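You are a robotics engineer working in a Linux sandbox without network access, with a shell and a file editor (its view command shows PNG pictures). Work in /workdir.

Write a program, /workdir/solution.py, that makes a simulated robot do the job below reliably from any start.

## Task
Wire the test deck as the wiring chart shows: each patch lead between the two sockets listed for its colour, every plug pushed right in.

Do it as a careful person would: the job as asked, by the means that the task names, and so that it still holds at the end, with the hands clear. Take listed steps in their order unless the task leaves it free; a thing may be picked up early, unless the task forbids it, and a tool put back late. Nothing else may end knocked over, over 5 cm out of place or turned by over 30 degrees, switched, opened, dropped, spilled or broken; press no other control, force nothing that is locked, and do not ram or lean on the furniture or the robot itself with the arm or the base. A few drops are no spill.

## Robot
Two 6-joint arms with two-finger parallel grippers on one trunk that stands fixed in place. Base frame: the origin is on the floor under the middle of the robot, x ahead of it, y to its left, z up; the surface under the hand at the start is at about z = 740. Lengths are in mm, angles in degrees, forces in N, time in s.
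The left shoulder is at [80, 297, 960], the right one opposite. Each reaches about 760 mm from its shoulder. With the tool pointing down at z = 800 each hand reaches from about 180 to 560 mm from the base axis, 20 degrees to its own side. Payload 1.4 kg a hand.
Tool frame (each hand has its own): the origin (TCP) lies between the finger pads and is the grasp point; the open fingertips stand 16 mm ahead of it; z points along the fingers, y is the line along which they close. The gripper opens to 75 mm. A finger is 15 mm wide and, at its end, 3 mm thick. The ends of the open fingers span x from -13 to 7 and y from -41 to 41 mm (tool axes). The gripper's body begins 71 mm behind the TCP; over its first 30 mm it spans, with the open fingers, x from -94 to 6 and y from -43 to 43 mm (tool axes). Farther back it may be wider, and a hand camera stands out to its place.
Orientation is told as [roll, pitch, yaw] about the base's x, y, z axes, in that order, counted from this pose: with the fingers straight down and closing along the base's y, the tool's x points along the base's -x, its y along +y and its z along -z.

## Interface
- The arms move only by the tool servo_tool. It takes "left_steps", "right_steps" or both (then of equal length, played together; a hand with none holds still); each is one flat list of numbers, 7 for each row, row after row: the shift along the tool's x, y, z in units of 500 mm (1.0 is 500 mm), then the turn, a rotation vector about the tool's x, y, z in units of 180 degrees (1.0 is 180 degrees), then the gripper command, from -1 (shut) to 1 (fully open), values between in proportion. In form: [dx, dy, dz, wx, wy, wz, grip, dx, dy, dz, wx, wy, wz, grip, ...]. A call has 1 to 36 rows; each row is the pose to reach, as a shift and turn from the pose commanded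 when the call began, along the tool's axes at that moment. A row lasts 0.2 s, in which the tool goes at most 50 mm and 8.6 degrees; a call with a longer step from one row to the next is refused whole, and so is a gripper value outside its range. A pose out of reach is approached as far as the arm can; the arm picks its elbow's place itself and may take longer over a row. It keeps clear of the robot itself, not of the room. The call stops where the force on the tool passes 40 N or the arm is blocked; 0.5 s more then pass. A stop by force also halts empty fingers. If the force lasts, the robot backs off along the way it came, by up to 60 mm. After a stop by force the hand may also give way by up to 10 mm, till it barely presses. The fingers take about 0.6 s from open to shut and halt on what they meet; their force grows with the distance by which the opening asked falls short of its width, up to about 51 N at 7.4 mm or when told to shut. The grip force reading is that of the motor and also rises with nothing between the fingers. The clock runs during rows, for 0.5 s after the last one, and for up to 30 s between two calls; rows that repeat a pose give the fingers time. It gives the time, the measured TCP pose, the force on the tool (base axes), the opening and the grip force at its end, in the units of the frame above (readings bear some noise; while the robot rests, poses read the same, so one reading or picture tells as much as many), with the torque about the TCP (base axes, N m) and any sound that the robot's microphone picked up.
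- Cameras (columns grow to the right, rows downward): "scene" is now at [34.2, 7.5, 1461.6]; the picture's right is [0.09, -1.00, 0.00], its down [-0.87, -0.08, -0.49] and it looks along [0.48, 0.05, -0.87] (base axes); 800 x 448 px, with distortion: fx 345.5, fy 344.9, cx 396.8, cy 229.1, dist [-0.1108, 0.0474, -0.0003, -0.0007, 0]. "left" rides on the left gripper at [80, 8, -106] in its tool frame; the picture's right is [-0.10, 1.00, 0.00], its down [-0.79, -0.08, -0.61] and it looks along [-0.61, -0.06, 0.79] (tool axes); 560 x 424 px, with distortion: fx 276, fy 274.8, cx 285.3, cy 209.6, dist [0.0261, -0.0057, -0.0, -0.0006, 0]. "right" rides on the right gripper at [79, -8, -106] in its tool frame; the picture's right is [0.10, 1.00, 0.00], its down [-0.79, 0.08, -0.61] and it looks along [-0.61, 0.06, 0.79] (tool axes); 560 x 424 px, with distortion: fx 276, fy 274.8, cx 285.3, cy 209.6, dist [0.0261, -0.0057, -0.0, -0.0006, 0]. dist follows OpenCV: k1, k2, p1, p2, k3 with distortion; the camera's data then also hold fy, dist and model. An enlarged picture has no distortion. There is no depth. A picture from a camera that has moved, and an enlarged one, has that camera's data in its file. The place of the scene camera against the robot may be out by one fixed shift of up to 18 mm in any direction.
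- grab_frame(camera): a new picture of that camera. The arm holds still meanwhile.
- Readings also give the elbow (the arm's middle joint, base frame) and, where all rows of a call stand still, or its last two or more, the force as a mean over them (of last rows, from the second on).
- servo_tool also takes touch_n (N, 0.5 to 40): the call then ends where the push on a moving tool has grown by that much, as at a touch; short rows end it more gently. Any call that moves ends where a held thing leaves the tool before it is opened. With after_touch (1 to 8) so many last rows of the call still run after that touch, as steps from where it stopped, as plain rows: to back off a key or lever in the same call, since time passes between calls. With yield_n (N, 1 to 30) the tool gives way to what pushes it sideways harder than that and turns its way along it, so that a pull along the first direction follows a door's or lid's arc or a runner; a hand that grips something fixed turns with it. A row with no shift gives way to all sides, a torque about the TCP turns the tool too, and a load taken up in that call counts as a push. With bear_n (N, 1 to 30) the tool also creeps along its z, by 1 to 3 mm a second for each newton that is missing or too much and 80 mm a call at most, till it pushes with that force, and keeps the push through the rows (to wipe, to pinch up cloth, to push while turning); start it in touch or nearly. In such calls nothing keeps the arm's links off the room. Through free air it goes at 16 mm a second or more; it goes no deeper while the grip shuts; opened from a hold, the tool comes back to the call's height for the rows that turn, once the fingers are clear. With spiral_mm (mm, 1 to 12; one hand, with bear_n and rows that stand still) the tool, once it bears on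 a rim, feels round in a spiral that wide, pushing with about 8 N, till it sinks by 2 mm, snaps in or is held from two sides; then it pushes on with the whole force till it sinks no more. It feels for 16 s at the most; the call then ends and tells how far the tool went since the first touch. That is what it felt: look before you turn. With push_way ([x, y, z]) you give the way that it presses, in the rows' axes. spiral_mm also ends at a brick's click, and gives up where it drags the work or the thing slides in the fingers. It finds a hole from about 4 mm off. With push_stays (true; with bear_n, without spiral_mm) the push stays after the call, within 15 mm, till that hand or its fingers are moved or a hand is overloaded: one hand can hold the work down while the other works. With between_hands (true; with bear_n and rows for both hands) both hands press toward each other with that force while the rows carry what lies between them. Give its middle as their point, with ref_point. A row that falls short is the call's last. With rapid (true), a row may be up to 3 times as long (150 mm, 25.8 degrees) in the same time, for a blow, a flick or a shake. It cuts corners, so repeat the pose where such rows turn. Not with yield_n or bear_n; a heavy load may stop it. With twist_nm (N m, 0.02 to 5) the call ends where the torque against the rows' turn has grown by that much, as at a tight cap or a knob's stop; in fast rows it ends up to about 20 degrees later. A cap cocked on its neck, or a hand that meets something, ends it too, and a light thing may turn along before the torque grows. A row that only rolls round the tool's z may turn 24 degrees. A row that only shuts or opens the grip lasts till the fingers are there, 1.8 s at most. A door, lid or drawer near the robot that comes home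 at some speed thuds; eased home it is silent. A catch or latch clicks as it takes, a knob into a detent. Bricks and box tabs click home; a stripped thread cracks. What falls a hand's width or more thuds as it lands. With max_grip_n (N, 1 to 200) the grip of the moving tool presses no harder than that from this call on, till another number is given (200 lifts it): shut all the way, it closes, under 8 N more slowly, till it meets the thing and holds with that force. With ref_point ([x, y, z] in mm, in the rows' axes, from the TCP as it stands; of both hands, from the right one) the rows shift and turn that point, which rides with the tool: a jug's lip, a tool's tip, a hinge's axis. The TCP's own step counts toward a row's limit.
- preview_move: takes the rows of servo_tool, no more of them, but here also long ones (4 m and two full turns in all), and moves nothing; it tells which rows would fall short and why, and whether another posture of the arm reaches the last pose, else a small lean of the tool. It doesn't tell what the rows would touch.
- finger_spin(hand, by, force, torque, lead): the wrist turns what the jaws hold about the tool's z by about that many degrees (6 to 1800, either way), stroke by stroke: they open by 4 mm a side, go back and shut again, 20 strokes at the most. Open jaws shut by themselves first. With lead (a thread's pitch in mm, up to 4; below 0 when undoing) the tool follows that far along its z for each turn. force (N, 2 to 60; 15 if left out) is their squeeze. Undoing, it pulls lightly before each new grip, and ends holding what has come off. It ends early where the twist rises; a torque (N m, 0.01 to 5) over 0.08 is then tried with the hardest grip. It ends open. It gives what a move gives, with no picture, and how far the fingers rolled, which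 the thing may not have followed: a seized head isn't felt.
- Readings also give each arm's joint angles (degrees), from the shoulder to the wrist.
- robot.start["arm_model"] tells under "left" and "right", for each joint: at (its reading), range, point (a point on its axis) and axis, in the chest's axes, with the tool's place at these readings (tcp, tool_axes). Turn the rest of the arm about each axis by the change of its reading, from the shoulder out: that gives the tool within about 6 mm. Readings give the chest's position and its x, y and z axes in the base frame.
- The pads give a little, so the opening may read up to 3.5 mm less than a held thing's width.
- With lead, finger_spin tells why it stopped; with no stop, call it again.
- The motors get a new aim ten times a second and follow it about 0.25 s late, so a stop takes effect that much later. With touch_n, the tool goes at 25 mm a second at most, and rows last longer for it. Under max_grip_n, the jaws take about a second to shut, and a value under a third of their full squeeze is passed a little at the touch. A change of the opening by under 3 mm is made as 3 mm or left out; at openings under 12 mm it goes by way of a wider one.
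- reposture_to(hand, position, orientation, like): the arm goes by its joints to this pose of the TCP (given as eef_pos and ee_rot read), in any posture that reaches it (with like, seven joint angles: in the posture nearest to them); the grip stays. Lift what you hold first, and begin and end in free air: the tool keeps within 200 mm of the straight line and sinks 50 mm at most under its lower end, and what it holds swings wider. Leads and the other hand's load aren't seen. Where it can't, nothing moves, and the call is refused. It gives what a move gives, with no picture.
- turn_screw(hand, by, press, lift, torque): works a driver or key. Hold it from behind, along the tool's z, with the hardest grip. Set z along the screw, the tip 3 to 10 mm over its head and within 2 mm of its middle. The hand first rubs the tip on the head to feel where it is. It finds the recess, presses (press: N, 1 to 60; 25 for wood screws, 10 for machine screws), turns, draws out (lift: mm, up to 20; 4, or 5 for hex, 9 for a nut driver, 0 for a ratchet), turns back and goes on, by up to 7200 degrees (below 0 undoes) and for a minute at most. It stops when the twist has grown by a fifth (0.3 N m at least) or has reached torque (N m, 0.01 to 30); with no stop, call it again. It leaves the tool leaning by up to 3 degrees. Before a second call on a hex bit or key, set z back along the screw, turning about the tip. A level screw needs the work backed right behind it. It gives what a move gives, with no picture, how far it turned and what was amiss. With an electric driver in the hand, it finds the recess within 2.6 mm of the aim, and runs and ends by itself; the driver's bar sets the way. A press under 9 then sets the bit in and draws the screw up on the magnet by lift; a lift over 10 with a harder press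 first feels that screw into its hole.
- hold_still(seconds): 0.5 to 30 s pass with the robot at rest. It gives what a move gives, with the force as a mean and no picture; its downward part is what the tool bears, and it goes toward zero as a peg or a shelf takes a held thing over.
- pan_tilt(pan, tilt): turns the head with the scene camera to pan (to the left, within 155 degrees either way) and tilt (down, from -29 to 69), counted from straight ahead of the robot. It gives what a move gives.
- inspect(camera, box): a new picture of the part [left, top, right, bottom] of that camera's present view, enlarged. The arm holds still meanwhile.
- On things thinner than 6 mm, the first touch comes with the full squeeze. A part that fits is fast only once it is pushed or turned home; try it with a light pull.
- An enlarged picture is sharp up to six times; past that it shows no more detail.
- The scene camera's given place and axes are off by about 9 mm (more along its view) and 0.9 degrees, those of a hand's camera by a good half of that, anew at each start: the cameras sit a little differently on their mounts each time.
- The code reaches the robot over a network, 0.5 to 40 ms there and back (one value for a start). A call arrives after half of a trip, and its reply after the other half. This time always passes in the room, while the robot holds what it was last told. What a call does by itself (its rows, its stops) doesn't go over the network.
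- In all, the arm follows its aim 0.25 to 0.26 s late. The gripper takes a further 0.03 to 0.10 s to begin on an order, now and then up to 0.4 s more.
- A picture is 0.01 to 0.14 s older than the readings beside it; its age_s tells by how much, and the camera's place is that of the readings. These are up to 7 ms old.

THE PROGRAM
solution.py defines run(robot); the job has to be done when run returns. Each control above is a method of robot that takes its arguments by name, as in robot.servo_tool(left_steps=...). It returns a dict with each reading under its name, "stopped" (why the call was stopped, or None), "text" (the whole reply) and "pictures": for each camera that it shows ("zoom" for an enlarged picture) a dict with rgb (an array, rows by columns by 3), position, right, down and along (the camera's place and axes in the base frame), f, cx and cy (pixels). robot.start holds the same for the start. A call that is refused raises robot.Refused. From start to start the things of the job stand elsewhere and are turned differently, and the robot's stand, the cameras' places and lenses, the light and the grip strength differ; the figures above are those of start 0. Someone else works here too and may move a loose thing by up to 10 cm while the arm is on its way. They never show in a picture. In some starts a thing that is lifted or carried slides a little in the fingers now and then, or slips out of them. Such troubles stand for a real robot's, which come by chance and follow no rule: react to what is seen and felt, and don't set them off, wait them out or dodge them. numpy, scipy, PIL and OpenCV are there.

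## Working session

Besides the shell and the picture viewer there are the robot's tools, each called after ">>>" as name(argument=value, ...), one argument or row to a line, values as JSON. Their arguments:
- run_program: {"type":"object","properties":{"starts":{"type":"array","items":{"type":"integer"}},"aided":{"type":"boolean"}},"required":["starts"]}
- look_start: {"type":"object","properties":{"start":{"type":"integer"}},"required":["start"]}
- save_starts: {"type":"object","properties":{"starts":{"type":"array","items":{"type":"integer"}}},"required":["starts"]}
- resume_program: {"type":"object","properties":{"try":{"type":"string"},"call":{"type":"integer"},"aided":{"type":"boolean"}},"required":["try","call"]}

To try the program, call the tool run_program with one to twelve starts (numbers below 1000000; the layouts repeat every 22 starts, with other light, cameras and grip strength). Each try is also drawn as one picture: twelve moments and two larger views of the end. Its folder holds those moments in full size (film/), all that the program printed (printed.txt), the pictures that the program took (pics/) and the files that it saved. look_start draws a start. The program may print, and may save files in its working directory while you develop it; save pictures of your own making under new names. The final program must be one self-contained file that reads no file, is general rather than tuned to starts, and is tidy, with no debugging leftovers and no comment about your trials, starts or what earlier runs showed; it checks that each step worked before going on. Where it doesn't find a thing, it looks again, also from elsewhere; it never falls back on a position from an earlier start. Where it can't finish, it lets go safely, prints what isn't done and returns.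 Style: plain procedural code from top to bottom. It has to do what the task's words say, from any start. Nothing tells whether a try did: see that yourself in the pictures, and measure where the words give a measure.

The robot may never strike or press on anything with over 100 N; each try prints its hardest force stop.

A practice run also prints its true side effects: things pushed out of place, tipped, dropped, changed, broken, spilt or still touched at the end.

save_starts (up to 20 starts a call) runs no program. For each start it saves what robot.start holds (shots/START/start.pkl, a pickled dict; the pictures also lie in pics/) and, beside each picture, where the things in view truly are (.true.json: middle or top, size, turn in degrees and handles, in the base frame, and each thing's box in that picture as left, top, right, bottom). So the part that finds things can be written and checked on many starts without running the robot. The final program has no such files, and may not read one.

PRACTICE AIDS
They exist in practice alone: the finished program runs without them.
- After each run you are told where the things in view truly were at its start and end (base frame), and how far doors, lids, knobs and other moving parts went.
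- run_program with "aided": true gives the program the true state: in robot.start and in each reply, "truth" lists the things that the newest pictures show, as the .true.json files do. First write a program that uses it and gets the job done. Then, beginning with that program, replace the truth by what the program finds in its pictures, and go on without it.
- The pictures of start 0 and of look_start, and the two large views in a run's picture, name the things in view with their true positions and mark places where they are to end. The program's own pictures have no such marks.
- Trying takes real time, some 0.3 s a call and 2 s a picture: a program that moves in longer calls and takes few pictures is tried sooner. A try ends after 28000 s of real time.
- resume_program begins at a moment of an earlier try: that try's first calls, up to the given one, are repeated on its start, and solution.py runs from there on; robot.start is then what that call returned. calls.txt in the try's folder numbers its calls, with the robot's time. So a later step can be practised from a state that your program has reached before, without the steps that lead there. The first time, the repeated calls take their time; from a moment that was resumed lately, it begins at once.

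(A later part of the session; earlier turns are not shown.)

```bash
cd /workdir/dev; cat p_setup.py p_held.py p_work.py x5.py
```

```text
# ---------------------------------------------------------------- getting to know the place

def rest_pose(hand):
    return np.array([150, 600 * SIDE[hand], 1010]), facing(60 * SIDE[hand])


def scene_views(points, across, down):
    """Enlarged pictures of the scene camera that cover the points, in tiles."""
    camera, reach = as_view(S.scene), S.scene["dist"]
    xy = (project(camera, np.array(points, float)) - camera["centre"]) / camera["f"]
    square = (xy ** 2).sum(1, keepdims=True)
    pixels = camera["centre"] + camera["f"] * xy * (1 + reach[0] * square + reach[1] * square ** 2)
    size = np.ptp(pixels, axis=0) / [across, down]
    half = np.maximum(size / 2 + 5, (size[::-1] / 2 + 5) * [800 / 448, 448 / 800])
    views = []
    for tile in np.ndindex(across, down):
        middle = np.clip(pixels.min(0) + size * np.add(tile, 0.5), half, [800, 448] - half)
        reply = S.robot.inspect(camera="scene", box=[int(x) for x in (*middle - half, *middle + half)])
        views.append({**as_view(reply["pictures"]["zoom"]), **S.scene_pose})
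    return views


def table_views():
    return scene_views([[x, y, TABLE_Z] for x in (160, 800) for y in (-560, 0, 640)], 3, 3)


def survey(tilt):
    """Finds the deck and reads the chart with the scene camera; returns its views of the table, or None."""
    S.now = S.robot.pan_tilt(pan=0, tilt=tilt)
    S.scene, S.scene_pose = S.robot.grab_frame(camera="scene")["pictures"]["scene"], {}
    views = table_views()
    deck = find_deck(views)
    if deck is None:
        return None
    S.deck_origin, S.deck_axes = deck
    close = scene_views(on_deck([[x, y, 0] for x in (-100, 136) for y in (-200, 200)]), 1, 1)[0]
    close = register(close, socket_pattern(np.min([length(PRINT_GRID - socket) for socket in SOCKETS], 0)), SOCKETS, (7, 3), (20, 3))
    if close is None:
        return None
    S.scene_pose = {"at": close["at"], "axes": close["axes"]}
    views = [{**view, **S.scene_pose} for view in views]
    picture = sample([close], on_deck(PRINT_GRID))[0]
    S.deck_print, S.white["scene"] = grey(picture), np.median(picture[60:-60, 60:-60].reshape(-1, 3), 0)
    chart = read_chart(views)
    if chart is None:
        return None
    S.wiring, S.chart_corners = chart
    return views


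def fingertips(views):
    """The pixels of the open fingers' tips, in pictures of one hand's camera with different things behind them."""
    light = np.max([view["rgb"].max(2) for view in views], 0).astype(np.float32)
    tips = []
    for side in (-1, 1):
        left, top = project(views[0], np.array([6, 39 * side, 16])).astype(int) - 36
        window = cv2.resize(light[top:top + 90, left:left + 72], None, fx=4, fy=4, interpolation=cv2.INTER_CUBIC)
        _, parts, boxes, _ = cv2.connectedComponentsWithStats((window < np.mean(np.percentile(window, (2, 85)))).astype(np.uint8))
        rows, cols = np.nonzero(parts == 1 + boxes[1:, 4].argmax())
        tips.append([left + (cols[rows < rows.min() + 8].mean() - 1.5) / 4, top + (rows.min() - 2) / 4])
    return np.array(tips)


def fit_errors(sightings, tips):
    """Finds the arms' errors, and the base's against the deck, that explain where the hands' cameras were seen to be."""
    def split(x):
        return {"left": x[:18], "right": x[18:36]}, x[36:]

    def misses(x):
        errors, base = split(x)
        parts = [(errors[hand] - USUAL_ERRORS) / ERROR_SPREAD for hand in SIDE] + [base / [15, 15, 1.5, 1]]
        for hand, joints, nominal, seen in sightings:
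            view = placed(nominal, *true_pose(hand, joints, errors[hand], base), errors[hand][12:])
            off = view["at"] - seen["at"] + 140 * (view["axes"][:, 2] - seen["axes"][:, 2])
            parts += [off / 0.7, np.degrees(cv2.Rodrigues(view["axes"].T @ seen["axes"])[0].ravel()) / 0.2]
        for hand, (nominal, pixels) in tips.items():
            view = placed(nominal, np.zeros(3), np.eye(3), errors[hand][12:])
            parts.append((project(view, np.array([[6, -39, 16], [6, 39, 16]])) - pixels).ravel() / 0.4)
        return np.concatenate(parts)

    fit = least_squares(misses, np.concatenate([S.errors["left"], S.errors["right"], S.base]), loss="soft_l1", f_scale=2, max_nfev=12)
    S.errors, S.base = split(fit.x)
    if tips: log("fit", len(sightings), abs(fit.fun[40:]).max(), fit.fun[40:].std(), fit.fun[-8:], "\n", S.errors["left"], "\n", S.errors["right"], S.base)  #DBG


def calibrate():
    """Shows each hand's camera the deck in several postures to learn where the hands truly are; tells whether that worked."""
    sightings, tips = [], {}
    for hand, side in SIDE.items():
        anchor = np.array([S.deck_origin[0] - 90, side * max(side * S.deck_origin[1] + 70, 40), 0])
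        views, colours = [], []
        for x, y, z, heading, lean, roll in [(0, 20, 920, -25, 5, 0), (-10, 40, 870, -60, 0, 0), (30, -60, 900, 20, 20, 0), (30, -20, 900, -20, 20, 25),
                                             (40, 30, 835, -10, 22, 0), (110, -10, 840, -35, 25, 0), (20, -50, 880, -25, 50, 0),
                                             (20, 0, 900, -20, 20, -25), (-30, 70, 950, -30, 0, 0), (70, 20, 960, -30, 30, 0)]:
            goal = anchor + [x, y * side, z], facing(heading * side, lean, roll * side)
            if room(hand, *goal) < 4 or not move({hand: [goal]}):
                continue
            views.append(tool_view(hand, [0, 0, 560, 424]))
            guess = placed(views[-1], *pose(hand), S.errors[hand][12:])
            seen = register(guess, S.deck_print, MARKS, (12, 6, 3) if colours else (55, 12, 6, 3), (20, 8))
            0 and log("  sight", hand, None if seen is None else (seen["matched"], seen["at"] - guess["at"]))  #DBG
            if seen is not None and seen["matched"] >= (15 if colours else 24):
                sightings.append((hand, joints_now(hand), views[-1], seen))
                picture, shown = sample([seen], on_deck(level_grid((-80, 110), (-170, 170), 0, 3)))
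                light = picture[shown]
                colours.append(np.median(light[light.sum(1) > np.median(light.sum(1))], 0))
                if len(colours) in (1, 3):
                    fit_errors(sightings, {})
        move({hand: [rest_pose(hand)]})
        if len(colours) < 4:
            return False
        S.white[hand], tips[hand] = np.median(colours, 0), (views[0], fingertips(views))
        0 and log("white", (np.array(colours) / S.white[hand]).round(2).tolist())  #DBG
    fit_errors(sightings, tips)
    return True


# ---------------------------------------------------------------- the plug in the hand

GRIP_POINT = np.array([0.5, 0, 10])
HELD_BOX = [200, 92, 380, 227]


def edge_maps(views):
    """For eight directions, the strength of the edges across them that all the views have in common."""
    maps = []
    for view in views:
        smooth = cv2.GaussianBlur(np.sqrt(view["rgb"].astype(np.float32) + 4), (0, 0), 1.5)
        down, right = np.gradient(smooth, axis=(0, 1))
        across = np.array([abs(np.cos(angle) * right + np.sin(angle) * down).max(2) for angle in np.arange(8) * np.pi / 8], np.float32)
        maps.append(np.sqrt(np.clip(across - 0.7 * np.roll(across, 4, 0), 0, 0.5)))
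    return np.array([cv2.GaussianBlur(edges, (0, 0), 1) for edges in (np.min(maps, 0) + np.mean(maps, 0)) / 2])


def outlines(view, fronts, ways):
    """Pixels along the outlines of plugs with these front faces and pin directions; each comes with a close neighbour."""
    sight = (fronts - view["at"]) / length(fronts - view["at"])[:, None]
    aside = np.cross(ways, sight)
    aside /= length(aside)[:, None]
    frames = np.stack([ways, aside, np.cross(ways, aside), np.cross(sight, aside)], 1)
    points = []
    for nudge in (0, 0.05):
        rim, cap = np.radians(np.linspace(-65, 65, 14)) + nudge, np.radians(np.linspace(-60, 60, 9)) + nudge
        points.append([[along + nudge, side * BODY_RADIUS, 0, 0] for along in np.linspace(-10, -1, 7) for side in (-1, 1)]
                      + [[along + nudge, side * PIN_RADIUS, 0, 0] for along in np.linspace(7, 13, 5) for side in (-1, 1)]
                      + [[0, BODY_RADIUS * np.sin(a), BODY_RADIUS * np.cos(a), 0] for a in rim]
                      + [[PIN_END - BODY_END - 1.8, 1.8 * np.sin(a), 0, 1.8 * np.cos(a)] for a in cap])
    return project(view, fronts[:, None] + np.array(points)[:, None] @ frames)


def fit_held(views, angle):
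    """The pin's tip and direction in the tool's frame, from views in that frame; angle is its likely slant to the fingers."""
    view, edges = views[0], edge_maps(views)
    start = GRIP_POINT + BODY_END * turn("y", angle)[:, 2]
    sight = (start - view["at"]) * [1, 0, 1] / length(start - view["at"])

    def plugs(x):
        slant, skew = np.radians(angle + x[:, 3]), np.radians(x[:, 4])
        return start + x[:, :3] @ [np.cross([0, 1, 0], sight), [0, 1, 0], sight], np.column_stack([np.sin(slant), np.sin(skew), np.cos(slant)])

    def score(x):
        fronts, ways = plugs(x)
        pixels, neighbours = outlines(view, fronts, ways)
        right, down = np.moveaxis(neighbours - pixels, -1, 0)
        directions = np.round(np.arctan2(right, -down) * 8 / np.pi).astype(int) % 8
        strength = map_coordinates(edges, [directions, pixels[..., 1], pixels[..., 0]], order=1).mean(1)
        return strength - 0.004 * (length(np.cross(fronts - GRIP_POINT, ways)) / 2) ** 2 - 0.004 * (x[:, 3] / 10) ** 2

    best = np.zeros(5)
    for spans in [(0, 1, 6, 0, 8), (9, 0, 0, 30, 0)] * 2 + [(0.6, 0.3, 2, 4, 2), (0.25, 0.1, 1, 1.5, 1)]:
        counts = {2: 45, 3: 13, 5: 5}[np.count_nonzero(spans)]
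        trials = best + np.array(list(product(*[np.linspace(-span, span, counts if span else 1) for span in spans])))
        best = trials[score(trials).argmax()]
    (front,), (way,) = plugs(best[None])
    way /= length(way)
    S.fit = best, score(best[None])[0], outlines(view, front[None], way[None])[0, 0]  #DBG
    return SimpleNamespace(tip=front + (PIN_END - BODY_END) * way, way=way, angle=angle + best[3])


# ---------------------------------------------------------------- picking up and laying out

STRIP = DECK_FRONT - 50
PICK_OPENING = 24
GRIPPER = np.array([[x, side * y, z] for side in (-1, 1) for x, y, z in [
    (7, 16, 16), (-6, 16, 16), (7, 20, 0), (-20, 20, 0), (7, 26, -20), (-36, 26, -20), (-60, 34, -50), (7, 45, -71), (-45, 45, -71),
    (-94, 45, -71), (-94, 45, -101), (-90, 45, -170), (100, 30, -85), (60, 30, -85), (100, 30, -125)]])


def ready_pose(hand):
    return np.array([330, 390 * SIDE[hand], 980]), facing(0)


def clearance(position, axes):
    """How far the gripper keeps from the deck, with what stands on it, and from the chart."""
    points = position + GRIPPER @ axes.T
    x, y, z = in_deck(points).T
    box = np.max([DECK_FRONT - x, x - DECK_REAR, abs(y) - DECK_HALF, z], 0)
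    fittings = np.max([-58 - x, x - 115, abs(y) - 170, z - 38], 0)
    return min(box.min(), fittings.min(), -behind_chart(points).max())


def grasp_pose(plug, lean, backward):
    axes = facing(plug.way + (0 if backward else 180), lean)
    return plug.at - axes @ (GRIP_POINT + [lean / 12 + (0 if backward else 1.5), 0, 0]), axes


def grasp_cost(hand, plug, lean, backward):
    position, axes = grasp_pose(plug, lean, backward)
    spare = min(room(hand, position, axes), room(hand, position - 70 * axes[:, 2], axes))
    return max(8 - spare, 0) + 3 * max(10 - clearance(position, axes), 0) if spare > 2 else np.inf


def plan_pick(plugs, wanted):
    """The best way to take one of the plugs: upright with the pin toward the camera and by the wanted hand, if it can be."""
    plans = [SimpleNamespace(plug=plug, hand=hand, lean=lean, backward=backward, cost=grasp_cost(hand, plug, lean, backward)
                             + 30 * (hand != wanted) + 0.3 * lean + 15 * (lean > 0) + 20 * backward + 60 * plug.crowd)
             for plug, hand, lean, backward in product(plugs, SIDE, (0, 12, 24, 36), (False, True))]
    plan = min(plans, key=lambda plan: plan.cost, default=None)
    if plan is None or plan.cost > 120:
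        raise Setback("no plug of it lies where a hand can take it")
    return plan


def above(hand, point, heading=None):
    """A pose at the point, or as near to it as the hand gets, with the fingers as upright as they can be."""
    point = np.array(point, float)
    for _ in range(40):
        out = outward(hand, point)
        for lean in range(0, 51, 10):
            axes = turn("z", out) @ turn("y", -lean) @ facing(0 if heading is None else np.clip((heading - out + 180) % 360 - 180, -100, 100))
            if room(hand, point, axes) > 6:
                return point, axes
        point += 10 * np.sign(330 - length(point[:2] - [60, 300 * SIDE[hand]])) * turn("z", out)[:, 0]
    raise Setback(f"the {hand} hand can't get near {point.round()}")


def holds(hand):
    return S.opening[hand] == 0 and 9 < S.now[hand + "_opening"] < 12.5


def check_hold(hand):
    if not holds(hand):
        raise Setback("its plug slipped out")


def pick(plan, colour):
    """Takes the planned plug, looking at it twice on the way down."""
    hand, plug = plan.hand, plan.plug
    S.opening[hand] = 40
    position, axes = grasp_pose(plug, plan.lean, plan.backward)
    path = [above(hand, [*(position - 70 * axes[:, 2])[:2], 900], bearing(-axes[:, 0])), (position - 70 * axes[:, 2], axes)]
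    move({hand: path, OTHER[hand]: [ready_pose(OTHER[hand])]})
    for within, step, height in ((90, 1.0, 32), (55, 0.5, 16)):
        seen = plugs_on_table([look(hand)], hand, colour, *(plug.at[:2, None] + [-within, within]), step)
        seen = [p for p in seen if length(p.at - plug.at) < within / 3 and np.cos(np.radians(p.way - plug.way)) > 0.8]
        if not seen:
            raise Setback("its plug wasn't where it had been seen")
        plug = seen[0]
        position, axes = grasp_pose(plug, plan.lean, plan.backward)
        S.opening[hand] = PICK_OPENING if height < 20 else 40
        move({hand: [(position - height * axes[:, 2], axes)]}, 20)
    settle(hand, position - 16 * axes[:, 2], axes, 2)
    move({hand: [(position - UP, axes)]}, 10)
    log("   down", axes.T @ (pose(hand)[0] - position))  #DBG
    set_grip(hand, 0, max_grip_n=200)
    log("   grip", S.now[hand + "_opening"], S.now[hand + "_gripper_force"])  #DBG
    if not holds(hand):
        raise Setback("the fingers didn't close on its plug")
    move({hand: [(position + 40 * UP, axes)]}, 20)


def lay_out(hand, across, side):
    """Lifts the held plug till the other one hangs free, and lays that one in front of the deck with its pin toward a side."""
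    start, own = pose(hand)[0], SIDE[hand]
    heading = bearing(S.deck_axes[:, 0]) - 90 * own
    path = [above(hand, [*start[:2], 900], bearing(-pose(hand)[1][:, 0])), above(hand, [*start[:2], 1090])]
    if abs(in_deck(start)[1]) > DECK_HALF and in_deck(start)[0] > DECK_FRONT:
        path.append(above(hand, on_deck([STRIP, np.sign(in_deck(start)[1]) * max(abs(across), DECK_HALF + 100), 1090 - DECK_Z])))
    for ahead, z in ((-20, 1090), (10, 1020), (90, 910)):
        path.append(above(hand, on_deck([STRIP - 8, across + 45 * own - side * ahead, z - DECK_Z]), heading))
    move({hand: path}, 25)
    check_hold(hand)


def put_down(hand, backward, taker, across):
    """Lays the held plug in front of the deck, where and as the taker can best take it, and lifts the hand clear."""
    def cost(plug):
        return grasp_cost(hand, plug, 0, backward) + grasp_cost(taker, plug, 0, False) + 0.1 * abs(in_deck(plug.at)[1] - across)

    plug = min((SimpleNamespace(at=on_deck([STRIP, across + shift, TABLE_Z + BODY_RADIUS - DECK_Z]), way=way)
                for shift in range(-160, 161, 20) for way in range(75, 286, 15)), key=cost)
    position, axes = grasp_pose(plug, 0, backward)
    move({hand: [above(hand, [*position[:2], 880], bearing(-axes[:, 0])), (position + 50 * UP, axes), (position + 8 * UP, axes)]}, 25)
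    set_grip(hand, PICK_OPENING)
    move({hand: [(position + 60 * UP, axes), above(hand, [*position[:2], 900], bearing(-axes[:, 0]))]}, 30)


# ---------------------------------------------------------------- turning the plug upright

PIN_ANGLE = 18


def helper_pose(holder, position, axes, angle, radius):
    """The other hand's pose that puts the edge of its shut fingers at this place beside the held plug."""
    side = SIDE[holder]
    own = axes @ FINGERS_DOWN @ facing(75 * side, 72) @ turn("z", -90 * side)
    edge = position + axes @ (GRIP_POINT + radius * turn("y", angle)[:, 2])
    return edge - own @ [7, 4 * side, 5], own


def edge_place(holder):
    """The angle and radius, about the held plug, at which the edge of the other hand's fingers is."""
    (position, axes), (other, own) = pose(holder), pose(OTHER[holder])
    edge, along = axes.T @ (other + own @ [7, 4 * SIDE[holder], 5] - position) - GRIP_POINT, axes.T @ own @ [0, -0.25 * SIDE[holder], 1]
    x, _, z = edge - along * edge[1] / along[1]
    return np.degrees(np.arctan2(x, z)), np.hypot(x, z)


def meeting_pose(holder, near):
    """Where both hands can comfortably meet, close to the given point."""
    helper, side, options = OTHER[holder], SIDE[holder], []
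    for x, y, heading in product((290, 320), range(20, 200, 20), (-20, -30, -40)):
        position, axes = np.array([x, y * side, 910]), facing(heading * side)
        other, own = helper_pose(holder, position, axes, 40, 22)
        spare = min(room(holder, position, axes), room(helper, other, own), room(helper, other - 60 * own[:, 2], own))
        options.append((0.1 * length(position[:2] - near[:2]) + 3 * max(14 - spare, 0), position, axes))
    return min(options, key=lambda option: option[0])[1:]


def see_held(hand, angle):
    """Where the held plug's pin is in the tool's frame, from two pictures with different things behind it."""
    views = [tool_view(hand, HELD_BOX)]
    position, axes = pose(hand)
    move({hand: [(position + axes @ [-12, -14 * SIDE[hand], 0], axes)]})
    views.append(tool_view(hand, HELD_BOX))
    held = fit_held([placed(view, np.zeros(3), np.eye(3), S.errors[hand][12:]) for view in views], angle)
    held_log(hand, views, angle, held)  #DBG
    return held


def tip_plug(holder, near, slant):
    """Turns the held plug in a light grip, with the other hand's fingers, till its pin points nearly along the fingers."""
    helper = OTHER[holder]
    position, axes = meeting_pose(holder, near)
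    other, own = helper_pose(holder, position, axes, slant + 30, 25)
    apart = other - 60 * own[:, 2] + 15 * axes[:, 0], own
    S.opening[helper] = 0
    move({holder: [(position, axes)], helper: [apart]})
    check_hold(holder)
    other, own = helper_pose(holder, *pose(holder), slant + 30, 25)
    move({helper: [(other, own)]}, 25)
    settle(helper, other, own, 2)
    set_grip(holder, 0, max_grip_n=5)
    for _ in range(9):
        angle, radius = edge_place(holder)
        log("   edge", angle, radius, S.now[helper + "_contact_force"], S.now[holder + "_opening"], S.now[holder + "_gripper_force"])  #DBG
        if angle < PIN_ANGLE + 10:
            break
        goal = max(min(angle, slant + 10) - 30, PIN_ANGLE + 3)
        move({helper: [helper_pose(holder, *pose(holder), a, 23) for a in np.linspace(angle, goal, 3)[1:]]}, 6)
    set_grip(holder, 0, max_grip_n=200)
    other, own = pose(helper)
    move({helper: [(other + 25 * axes[:, 0], own), apart, ready_pose(helper)]})
    check_hold(holder)
    return see_held(holder, min(angle - 5, slant))


# ---------------------------------------------------------------- plugging in

USUAL_HOLD = SimpleNamespace(angle=PIN_ANGLE, way=turn("y", PIN_ANGLE)[:, 2], tip=GRIP_POINT + (PIN_END + 3) * turn("y", PIN_ANGLE)[:, 2])
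PIN_LENGTH = PIN_END - BODY_END


def socket_pose(held, heading, top, gap):
    """The tool's pose that has the pin upright with its tip this far over the socket's top."""
    axes = facing(heading, held.angle)
    axes = spin(np.degrees(np.cross(axes @ held.way, -UP))) @ axes
    return top + gap * UP - axes @ held.tip, axes


def socket_heading(hand, held, socket):
    """The best heading for the hand at a socket, and how far its joints then stay from their limits."""
    top, options = on_deck(SOCKETS[socket]), []
    for heading in range(-70, 71, 10):
        spare = min(room(hand, *socket_pose(held, heading, top, gap)) for gap in (-PIN_LENGTH, 50))
        options.append((min(spare, 14) - 0.08 * abs(heading - outward(hand, top) / 2), heading, spare))
    return max(options)[1:]


def socket_seen(hand, socket):
    """Where the socket's top lies by the hand's camera, in the terms of the arm's own readings."""
    guess = look(hand)
    seen = register(guess, S.deck_print, MARKS, (12, 5, 3), (8, 3))
    if seen is None:
        raise Setback("the hand's camera couldn't make out the deck")
    top = guess["at"] + guess["axes"] @ seen["axes"].T @ (on_deck(SOCKETS[socket]) - seen["at"])
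    log("   socket", seen["matched"], top - on_deck(SOCKETS[socket]), spin_between(guess["axes"], seen["axes"]))  #DBG
    return top


def tip_offset(hand, held, top):
    position, axes = pose(hand)
    return position + axes @ held.tip - top


def insert(hand, held, socket):
    """Puts the held plug's pin into the socket and pushes it home."""
    heading, top = socket_heading(hand, held, socket)[0], on_deck(SOCKETS[socket])
    position, axes = socket_pose(held, heading, top, 95)
    move({hand: [(position, axes), socket_pose(held, heading, top, 22)]}, 30)
    check_hold(hand)
    top = socket_seen(hand, socket)
    move({hand: [socket_pose(held, heading, top, 5)]}, 15)
    settle(hand, *socket_pose(held, heading, top, 4))
    log("   aim", tip_offset(hand, held, top))  #DBG
    move({hand: [socket_pose(held, heading, top, -13)]}, 5)
    log("   in", tip_offset(hand, held, top), S.now[hand + "_contact_force"])  #DBG
    held_snap(hand, "in")  #DBG
    way = [float(x) for x in held.way]
    if tip_offset(hand, held, top)[2] > -6:
        stay(hand, 3, bear_n=9, spiral_mm=4, push_way=way)
        log("   spiral", tip_offset(hand, held, top), S.now[hand + "_contact_force"], S.now["text"].split("\n")[-2:])  #DBG
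    snapped = False
    for force in (14, 20, 26, 31):
        if snapped or tip_offset(hand, held, top)[2] > -6:
            break
        stay(hand, 10, bear_n=force, push_way=way)
        snapped = "snap" in S.now.get("heard", "")
        log("   push", force, tip_offset(hand, held, top), S.now[hand + "_contact_force"], S.now.get("heard"))  #DBG
    stay(hand, 12, bear_n=2, push_way=way)
    log("   eased", tip_offset(hand, held, top), S.now[hand + "_contact_force"])  #DBG
    if not snapped:
        move({hand: [socket_pose(held, heading, top, 60)]}, 15)
        raise Setback(f"its plug didn't go home in socket {socket + 1}")
    S.seated.add(socket)
    set_grip(hand, PICK_OPENING)
    log("   open", tip_offset(hand, held, top), S.now[hand + "_contact_force"])  #DBG
    position, axes = pose(hand)
    move({hand: [(position + 25 * UP, axes), (position + 70 * UP + 30 * axes[:, 0], axes), above(hand, position + 130 * UP + 50 * axes[:, 0], heading)]}, 30)


# ---------------------------------------------------------------- the job

def loose_plugs(colour):
    """The lead's plugs that lie on the table: sought in front of the deck first, then everywhere."""
    move({hand: [ready_pose(hand)] for hand in SIDE})
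    front = on_deck([[x, y, TABLE_Z - DECK_Z] for x in (-250, 0) for y in (-330, 330)])
    plugs = plugs_on_table(scene_views(front, 2, 1), "scene", colour, *np.percentile(front[:, :2], (0, 100), 0).T)
    if not plugs:
        move({hand: [rest_pose(hand)] for hand in SIDE})
        plugs = plugs_on_table(table_views(), "scene", colour, *TABLE_RANGE)
        move({hand: [ready_pose(hand)] for hand in SIDE})
    return plugs[:2]


def hand_for(socket, point):
    """The hand that plugs in at a socket: the one on the point's side, if it reaches well."""
    first = "left" if point[1] > 0 else "right"
    near = SIDE[first] * on_deck(SOCKETS[socket])[1] > -110 and socket_heading(first, USUAL_HOLD, socket)[1] > 9
    return first if near else OTHER[first]


def next_step(colour, sockets):
    """Takes a loose plug of the lead and plugs it into the first of its free sockets, or brings it within better reach."""
    plugs = S.plugs.pop(colour, None) or loose_plugs(colour)
    if not plugs:
        raise Setback("no loose plug of it was found")
    socket = sockets[0]
    wanted = hand_for(socket, plugs[0].at)
    plan = plan_pick(plugs, wanted)
    hand, across = plan.hand, SOCKETS[socket][1]
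    log(colour, socket + 1, "t=%d" % S.now["time_s"], "#%d" % S.robot.n, wanted, plan.hand, plan.lean, plan.backward, "cost", plan.cost, in_deck(plan.plug.at), plan.plug.way)  #DBG
    pick(plan, colour)
    direct = hand == wanted and plan.lean == 0 and not plan.backward
    if len(sockets) == 2:
        if hand != wanted:
            across = in_deck(np.array([S.deck_origin[0] + STRIP, 0, DECK_Z]))[1]
        lay_out(hand, across + (90 if hand == wanted else 50) * SIDE[wanted], SIDE[wanted])
    if not direct:
        put_down(hand, plan.backward, wanted, across - 50 * SIDE[wanted])
        return
    near = on_deck([STRIP, across, 0])
    held = tip_plug(hand, near, 90)
    for _ in range(2):
        if held.angle > PIN_ANGLE + 12:
            held = tip_plug(hand, near, held.angle)
    insert(hand, held, socket)


def let_go():
    """After a setback: lays down what a hand still holds, and takes both hands up and aside."""
    for hand in SIDE:
        position, axes = pose(hand)
        if position[2] < 900:
            S.opening[hand] = 0 if holds(hand) else max(S.opening[hand], PICK_OPENING)
            move({hand: [(position + 30 * UP, axes), above(hand, [*position[:2], 900], bearing(-axes[:, 0]))]}, 25)
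    for hand in sorted(SIDE, key=holds):
        if holds(hand):
            put_down(hand, False, hand, in_deck(pose(hand)[0])[1])
        move({hand: [ready_pose(hand)]})


def wire(colour):
    for _ in range(6):
        sockets = sorted(set(S.wiring[colour]) - S.seated, reverse=True)
        if not sockets:
            return
        S.colour = colour  #DBG
        save_state("st_%s_%d" % (colour, S.robot.n))  #DBG
        try:
            next_step(colour, sockets)
        except Setback as setback:
            log("SETBACK", colour, setback)  #DBG
            let_go()


TABLE_RANGE = (170, 760), (-560, 660)


def run(robot):
    S.robot, S.now, S.t0 = Counted(robot), robot.start, time.time()
    S.errors, S.base, S.white, S.seated = {hand: USUAL_ERRORS for hand in SIDE}, np.zeros(4), {}, set()
    S.opening, S.lag, S.trail = dict.fromkeys(SIDE, 75), dict.fromkeys(SIDE, np.zeros(6)), dict.fromkeys(SIDE, USUAL_TRAIL)
    move({hand: [rest_pose(hand)] for hand in SIDE})
    views = survey(58)
    S.plugs = {colour: plugs_on_table(views, "scene", colour, *TABLE_RANGE)[:2] for colour in COLOURS}
    calibrate()
    log("calls", S.robot.n, time.time() - S.t0, "deck", S.deck_origin)
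    for colour in [["red", "black"], ["yellow", "green"], ["purple", "blue"], ["white", "orange"]][int(S.deck_origin[0]) % 4]:
        wire(colour)
        move({hand: [ready_pose(hand)] for hand in SIDE})
        overview("o_" + colour)
    log("calls", S.robot.n, time.time() - S.t0)
```

```bash
cd /workdir/dev; cat p_deck.py p_chart.py p_plugs.py p_dbg.py; cat mont.py
```

```text
# ---------------------------------------------------------------- the deck

PRINT_STEP = 0.5
PRINT_GRID = level_grid((-100, 136), (-196, 196), 0, PRINT_STEP)
MARKS = np.array([socket + [ahead, 0, 0] for socket in SOCKETS for ahead in (0, -19, 22)])


def socket_pattern(radius):
    """A socket's brightness by the distance from its middle: a dark disc with a bright ring."""
    return (np.clip(radius - 6, 0, 1) + 0.5 * np.exp(-(radius - 2.7) ** 2)).astype(np.float32)


def find_deck(views):
    """The deck's origin and axes from its two rows of sockets, or None."""
    grid = level_grid((220, 720), (-420, 450), DECK_Z)
    picture = np.pad(grey(sample(views, grid)[0]), 10, mode="edge")
    score = cv2.matchTemplate(picture, socket_pattern(np.hypot(*np.mgrid[-10:11, -10:11])), cv2.TM_CCOEFF_NORMED)
    spots = np.array([grid[row, col] for row, col, _ in peaks(score, 40, 15)])
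    hits, seen = np.zeros(16, bool), None
    for first in spots:
        for span in first - spots:
            apart = round(length(span) / 44)
            if not 3 <= apart <= 7 or span[1] < 1.2 * abs(span[0]):
                continue
            axes = turn("z", bearing(span) - 90) * length(span) / (44 * apart)
            for n in (0, 8):
                gaps = length((first + (SOCKETS - SOCKETS[n]) @ axes.T)[:, None] - spots)
                if (gaps.min(1) < 5).sum() > hits.sum():
                    hits, seen = gaps.min(1) < 5, spots[gaps.argmin(1)]
    if hits.sum() < 13:
        return None
    fit = least_squares(lambda p: (SOCKETS[hits] @ turn("z", p[2]).T + [p[0], p[1], DECK_Z] - seen[hits]).ravel(), [*seen[hits].mean(0)[:2], 0])
    return np.array([*fit.x[:2], DECK_Z]), turn("z", fit.x[2])


def register(view, pattern, marks, searches, slack):
    """The view with its pose corrected so that the pattern's marks fall where it shows them, or None.

    searches are the distances within which the marks are sought, pass by pass; slack is how far the pose may be off.
    """
    start, change, about = view, np.zeros(6), view["at"] + 140 * view["axes"][:, 2]

    def changed(c):
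        return {**start, "at": about + spin(c[3:]) @ (start["at"] - about) + c[:3], "axes": spin(c[3:]) @ start["axes"]}

    for search in searches:
        rough = search > 15
        pad, half = int(search / PRINT_STEP), int((21 if rough else 10) / PRINT_STEP)
        grid = level_grid((-100 - search, 136 + search), (-196 - search, 196 + search), 0, PRINT_STEP)
        picture, seen = sample([view], on_deck(grid))
        picture, points, pixels = grey(picture), [], []
        for mark in SOCKETS if rough else marks:
            row, col = np.round((PRINT_GRID[0, 0, :2] - mark[:2]) / PRINT_STEP).astype(int) - half
            if seen[row + pad:row + pad + 2 * half, col + pad:col + pad + 2 * half].mean() < (0.5 if rough else 0.98):
                continue
            place, value = summit(cv2.matchTemplate(picture[row:row + 2 * (half + pad), col:col + 2 * (half + pad)],
                                                    pattern[row:row + 2 * half, col:col + 2 * half], cv2.TM_CCOEFF_NORMED))
            if value > (0.5 if rough else 0.7):
                points.append(on_deck(mark))
                pixels.append(project(view, on_deck(mark - np.append((place - pad) * PRINT_STEP, 0))))
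        if len(points) < 4:
            return None
        points, pixels = np.array(points), np.array(pixels)

        def misses(c):
            return (onto_level(changed(c), pixels, DECK_Z) - points)[:, :2]

        if rough:
            shifts = misses(change)
            change[:2] -= shifts[(length(shifts[:, None] - shifts) < 16).sum(1).argmax()]
        change = least_squares(lambda c: np.append(np.arcsinh(misses(c) / (search / 12)), c / np.repeat(slack, 3)), change, loss="soft_l1").x
        view = changed(change)
    matched = (length(misses(change)) < 1).sum()
    return {**view, "matched": matched} if matched >= 4 else None


# ---------------------------------------------------------------- colours and the chart

# Each colour's hue, the hues that it spans to either side, and its least saturation.
HUES = {"red": (0, 14, 0.3), "orange": (25, 11, 0.45), "yellow": (49, 12, 0.4), "green": (138, 35, 0.25),
        "blue": (220, 20, 0.42), "purple": (278, 30, 0.22)}
COLOURS = list(HUES) + ["white", "black"]


def colour_share(rgb, colour, surround):
    """How much each pixel of a white-balanced picture looks like that colour; surround is the ground's brightness."""
    hue, _, top = np.moveaxis(cv2.cvtColor(rgb.astype(np.float32), cv2.COLOR_RGB2HSV), -1, 0)
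    strength = (top - rgb.min(2)) / (top + 0.04)
    if colour == "white":
        return ramp(rgb.min(2) / surround, 1.05, 1.35) * ramp(strength, 0.35, 0.2)
    if colour == "black":
        return ramp(top / surround, 0.7, 0.45) * ramp(strength, 0.35, 0.2)
    middle, width, least = HUES[colour]
    return ramp(abs((hue - middle + 180) % 360 - 180), 1.3 * width, 0.7 * width) * ramp(strength, least - 0.06, least + 0.1)


def number_shape(ink):
    """A printed number, cut to its bounds and brought to a standard size, with its width over its height."""
    _, parts, boxes, _ = cv2.connectedComponentsWithStats((ink > 0.5).astype(np.uint8))
    digits = np.isin(parts, [n for n, box in enumerate(boxes) if n and box[3] > 28 and box[2] > 8])
    if not digits.any():
        return np.zeros(576), 1.0
    x, y, width, height = cv2.boundingRect(digits.astype(np.uint8))
    shape = cv2.GaussianBlur(cv2.resize(ink[y:y + height, x:x + width], (24, 24), interpolation=cv2.INTER_AREA), (0, 0), 1).ravel()
    shape -= shape.mean()
    return shape / (length(shape) + 1e-6), width / height


def ink_of(picture):
    light = picture.mean(2)
    return ramp(light, np.percentile(light, 80), np.percentile(light, 3)).astype(np.float32)


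def find_swatches(picture):
    """The middles of the legend's eight colour fields, upper row first, in a picture of 2 pixels a mm."""
    low = cv2.GaussianBlur(picture.min(2), (0, 0), 0.7)
    paper = cv2.morphologyEx(low, cv2.MORPH_CLOSE, np.ones((61, 61)))
    for level in (0.85, 0.9, 0.8, 0.75, 0.7):
        outlines, _ = cv2.findContours((low < level * paper).astype(np.uint8), cv2.RETR_LIST, cv2.CHAIN_APPROX_SIMPLE)
        found = []
        for outline in outlines:
            middle, sides, _ = cv2.minAreaRect(outline)
            _, _, width, height = cv2.boundingRect(outline)
            boxlike = cv2.contourArea(outline) > 0.85 * sides[0] * sides[1]
            if boxlike and 30 < width < 60 and 50 < height < 85 and all(np.hypot(*np.subtract(middle, m)) > 20 for m in found):
                found.append(middle)
        if len(found) == 8:
            found = np.array(found)
            slope = np.linalg.svd(found - found.mean(0))[2][0]
            rows = found[np.argsort(found[:, 1] - found[:, 0] * slope[1] / slope[0])].reshape(2, 4, 2)
            return np.vstack([row[np.argsort(row[:, 0])] for row in rows])
    return None


def read_chart(views):
    """Each colour's two sockets (counted from 0) and the chart's two lower corners, or None."""
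    rise, across = np.meshgrid(np.arange(170, -70, -0.5), np.arange(300, -300, -0.5), indexing="ij")
    grid = on_deck(np.dstack([190 + 0.34 * rise, across, 0.94 * rise - 32]))
    picture, _ = sample(views, grid)
    swatches = find_swatches(picture)
    if swatches is None:
        return None
    cells = np.array([[90 + 288 * (n % 4), 90 + 117 * (n // 4)] for n in range(8)], float)
    square = cv2.findHomography(swatches, cells)[0]
    legend = cv2.warpPerspective(picture, square, (1230, 300))
    legend /= np.median(legend.reshape(-1, 3), 0)
    shades, numbers = [], []
    for x, y in cells.astype(int):
        shades.append(np.median(legend[y - 25:y + 25, x - 15:x + 15].reshape(-1, 3), 0))
        ink = ink_of(legend[y - 10:y + 54, x + 36:x + 246])
        boxes = cv2.connectedComponentsWithStats((ink > 0.5).astype(np.uint8))[2]
        dashes = [box for box in boxes[1:] if box[3] < 16 and box[2] > 7 and 18 < box[1] < 45]
        if not dashes:
            return None
        numbers += [number_shape(half) for half in np.hsplit(ink, [dashes[0][0] + dashes[0][2] // 2])]
    printed = [number_shape(ink_of(sample(views, on_deck(socket + level_grid((-28, -10), (-13, 13), 0, 1 / 3)))[0])) for socket in SOCKETS]
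    likeness = np.array([[a @ b - 0.3 * abs(np.log(p / q)) for b, q in printed] for a, p in numbers])
    rows, sockets = linear_sum_assignment(-likeness)
    fits = np.array([colour_share(np.array([shades]), colour, 0.7)[0] for colour in COLOURS])
    _, fields = linear_sum_assignment(-fits)
    log('chart', likeness[rows, sockets].min(), (likeness.argmax(1) == sockets).all(), fits[range(8), fields].min())  #DBG
    if likeness[rows, sockets].min() < 0.5:
        return None
    ends = cv2.perspectiveTransform(np.array([[[20.0, 280], [1230, 280]]]), np.linalg.inv(square))[0]
    on_plane = np.array([grid[0, 0] + (grid[0, 1] - grid[0, 0]) * u + (grid[1, 0] - grid[0, 0]) * v for u, v in ends])
    corners = onto_level(views[0], project(views[0], on_plane), TABLE_Z)
    return {colour: tuple(sockets[2 * n:2 * n + 2]) for colour, n in zip(COLOURS, fields)}, corners


# ---------------------------------------------------------------- lying plugs

@lru_cache(None)
def plug_zones(heading, step):
    """Averaging weights for the parts of a lying plug in a level_grid picture; heading is the way of its pin."""
    reach = int(45 / step)
    x, y = -np.mgrid[-reach:reach + 1, -reach:reach + 1] * step
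    c, s = np.cos(np.radians(heading)), np.sin(np.radians(heading))
    along, aside = c * x + s * y, abs(c * y - s * x)
    limits = {"body": (-12.5, 12.5, 0, 5.5), "flanks": (-12, 12, 8.5, 11), "front": (16, 26, 3.5, 6), "rear": (-26, -16, 5, 8),
              "pin": (16, 27, 0, 1), "beyond": (33, 42, 0, 2), "cone": (-21, -15, 0, 2), "cord": (-42, -26, 0, 4),
              "fingers": (-20, 10, 9, 20)}
    zones = {}
    for name, (start, end, inner, outer) in limits.items():
        mask = ramp(along, start - step, start) * ramp(along, end + step, end) * ramp(aside, inner - step, inner) * ramp(aside, outer + step, outer)
        zones[name] = (mask / mask.sum()).astype(np.float32)
    return {**zones, "shape": zones["body"] - zones["flanks"] - 0.4 * zones["front"] - 0.4 * zones["rear"]}


def find_plugs(views, grid, colour, white, allowed):
    """Lying plugs of a colour, the likeliest first: the middle of the body, the way of the pin, and how crowded it is."""
    step = grid[0, 0, 0] - grid[1, 0, 0]
    picture, seen = sample(views, grid)
    picture /= white
    coarse = np.clip(cv2.resize(picture.mean(2), None, fx=step / 4, fy=step / 4, interpolation=cv2.INTER_AREA) * 120, 1, 255)
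    surround = cv2.resize(cv2.medianBlur(coarse.astype(np.uint8), 15), picture.shape[1::-1]) / 120
    share = (colour_share(picture, colour, surround) * seen).astype(np.float32)
    disc = cv2.getStructuringElement(cv2.MORPH_ELLIPSE, (int(3.5 / step) * 2 + 1,) * 2)
    cords = cv2.dilate(cv2.morphologyEx(share, cv2.MORPH_TOPHAT, disc), disc)
    glint = cv2.dilate(ramp(cv2.morphologyEx(picture.min(2), cv2.MORPH_TOPHAT, disc) / surround, 0.1, 0.4), np.ones((3, 3)))
    tint = np.log(cv2.blur(picture, (3, 3)) + 0.05)
    tint -= 0.7 * tint.mean(2, keepdims=True)
    things = ramp(length(tint - np.median(tint[seen & allowed], 0)), 0.25, 0.4)
    reach, play = int(45 / step), int(4 / step)
    maps = [np.pad(m.astype(np.float32), reach + play) for m in (share, cords, glint, things)]
    rough = np.array([cv2.filter2D(share, -1, plug_zones(heading, step)["shape"]) for heading in range(0, 180, 12)])
    found = []

    def match(row, col, heading):
        window = maps[0][row:row + 2 * (reach + play) + 1, col:col + 2 * (reach + play) + 1]
        down, right, value = peaks(cv2.matchTemplate(window, plug_zones(heading, step)["shape"], cv2.TM_CCORR), 1, 1)[0]
        return value, row + down, col + right, heading

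    for row, col, value in peaks(rough.max(0) * allowed, 8, int(14 / step)):
        if value < 0.3:
            break
        value, row, col, axis = max(match(row, col, 12 * rough[:, row, col].argmax() + change) for change in range(-8, 9, 2))
        own, cord, shine, near = (m[row:row + 2 * reach + 1, col:col + 2 * reach + 1] for m in maps)
        for heading in (axis, axis + 180):
            z = plug_zones(heading, step)
            ends = (z["cord"] * cord + z["cone"] * own + z["pin"] * shine - z["beyond"] * np.maximum(own, cord)).sum()
            found.append(SimpleNamespace(score=value * (1 + ends) / 4, at=grid[0, 0] - step * np.array([row - play, col - play, 0]),
                                         way=heading, crowd=(z["fingers"] * near).sum()))
    plugs = []
    for plug in sorted(found, key=lambda plug: -plug.score):
        if all(length(plug.at - other.at) > 16 for other in plugs):
            plugs.append(plug)
    log("   plugs", colour, " | ".join("%.2f %d,%d w%d c%.2f" % (p.score, p.at[0], p.at[1], p.way, p.crowd) for p in plugs[:3]))  #DBG
    return [plug for plug in plugs if plug.score > 0.56]


def behind_chart(points):
    """How far the points lie within the chart's outline, were it a solid wedge; below 0 they are clear of it."""
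    left, right = S.chart_corners
    along = (left - right) / length(left - right)
    offset = points - right
    deep = offset @ np.cross(along, UP) - 0.25 * offset[..., 2]
    return np.minimum(deep, np.minimum(offset @ along, length(left - right) - offset @ along))


def plugs_on_table(views, camera, colour, x_range, y_range, step=1.0):
    grid = level_grid(x_range, y_range, TABLE_Z + BODY_RADIUS, step)
    x, y, _ = np.moveaxis(in_deck(grid), -1, 0)
    free = ((x < DECK_FRONT) | (x > DECK_REAR) | (abs(y) > DECK_HALF)) & (behind_chart(grid) < 0)
    return find_plugs(views, grid, colour, S.white[camera], free)


import pickle, time, sys
np.set_printoptions(precision=1, suppress=True, linewidth=250)
LOG = []
def log(*a):
    line = " ".join("%.2f" % x if isinstance(x, (float, np.floating)) else str(x) for x in a).replace("np.float64", "").replace("np.int64", "").replace("array", "")
    with open("log.txt", "a") as f: f.write(line + "\n")
def tracelog(*a):
    with open("trace.txt", "a") as f: f.write(" ".join(str(x) for x in a) + "\n")
def trace(rows, options):
    r = S.now
    with open("rows.pkl", "ab") as f: pickle.dump((S.robot.n, rows, options, {k: v for k, v in r.items() if k not in ("pictures", "truth")}), f)
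    with open("trace.txt", "a") as f:
        for h in rows:
            p, R = pose(h)
            f.write("#%d t%.1f r%.0f %s n%d %s p%s e%s F%s op%.1f gf%.0f %s %s %s\n" % (S.robot.n, r["time_s"], time.time() - S.t0, h[0], len(rows[h]), sys._getframe(3).f_code.co_name, p, Rotation.from_matrix(R @ FINGERS_DOWN).as_euler("xyz", degrees=True),
                    np.array(r[h + "_contact_force"]), r[h + "_opening"], r[h + "_gripper_force"], {k: v for k, v in options.items() if k != "push_way"} or "", (r["stopped"] or "")[:110], r.get("heard") or ""))
class Counted:
    def __init__(s, robot, n=0): s.robot, s.n, s.start, s.Refused = robot, n, robot.start, robot.Refused
    def __getattr__(s, name):
        def call(**kw):
            s.n += 1
            return getattr(s.robot, name)(**kw)
        return call
def dump(name, thing):
    pickle.dump(thing, open("%s.pkl" % name, "wb"))
def save_state(name):
    dump(name, {**{k: v for k, v in vars(S).items() if k not in ("robot", "now")}, "n": S.robot.n})
def load_state(robot, path):
    d = pickle.load(open(path, "rb")); vars(S).update(d); S.robot = Counted(robot, d["n"]); S.now = robot.start; S.t0 = time.time()
def true_plugs(colour):
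    """truth in my world frame: (body middle, pin direction)"""
    out = []
    for t in getattr(S, "truth", None) or []:
        if t["name"] == colour + " banana plug":
            a, b = np.radians(t.get("yaw", 0) - 90), np.radians(t.get("tilt", 0))
            d = np.array([np.cos(a) * np.sin(b), np.sin(a) * np.sin(b), -np.cos(b)])
            Rb = turn("z", S.base[3])
            out.append((Rb @ (np.array(t["centre"]) - 4 * d - [400, 0, 0]) + [400, 0, 0] + S.base[:3], Rb @ d))
    return out
def held_truth(hand, colour):
    p, R = pose(hand)
    return [(R.T @ (c - p), np.degrees(np.arccos((R.T @ d)[2]))) for c, d in true_plugs(colour) if length(c - p) < 40]
def held_log(hand, views, angle, held):
    log("   held prior", angle, "->", held.angle, "centre", held.tip - 29 * held.way, "x", S.fit[0], "score", S.fit[1], "truth", held_truth(hand, S.colour))
    name = "held_%03d_%s" % (S.robot.n, S.colour)
    dump(name, dict(views=[placed(v, np.zeros(3), np.eye(3), S.errors[hand][12:]) for v in views], prior=angle, truth=held_truth(hand, S.colour)))
    im = views[1]["rgb"][:, :, ::-1].copy()
    for p in S.fit[2]: cv2.circle(im, tuple(int(round(v)) for v in p), 1, (0, 255, 0), -1)
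    cv2.imwrite(name + ".jpg", im)
def held_snap(hand, tag):
    v = tool_view(hand, HELD_BOX)
    name = "%s_%03d_%s" % (tag, S.robot.n, S.colour)
    dump(name, placed(v, np.zeros(3), np.eye(3), S.errors[hand][12:]))
    cv2.imwrite(name + ".jpg", v["rgb"][:, :, ::-1])
def overview(name):
    v = scene_views(on_deck([[x, y, 0] for x in (-200, 150) for y in (-300, 300)]), 1, 1)[0]
    cv2.imwrite(name + ".jpg", v["rgb"][:, :, ::-1])
import sys,cv2,numpy as np
d=sys.argv[1]; cols=int(sys.argv[2]); w=int(sys.argv[3]); ims=[]
for n in sys.argv[4:]:
    im=cv2.imread(f'{d}/{n}.png' if not n.endswith('.png') and not n.endswith('.jpg') else (n if n.startswith('/') else f'{d}/{n}'))
    if im is None: print('missing',n); continue
    im=cv2.resize(im,(w,int(im.shape[0]*w/im.shape[1])),interpolation=cv2.INTER_AREA)
    cv2.putText(im,n.split('/')[-1],(4,14),0,.5,(0,255,255),1); ims.append(im)
rows=[]
for i in range(0,len(ims),cols):
    r=ims[i:i+cols]; H=max(x.shape[0] for x in r)
    r=[np.pad(x,((0,H-x.shape[0]),(0,0),(0,0))) for x in r]+[np.zeros((H,w,3),np.uint8)]*(cols-len(r))
    rows.append(np.hstack(r))
cv2.imwrite('/workdir/dev/v.png',np.vstack(rows))
```

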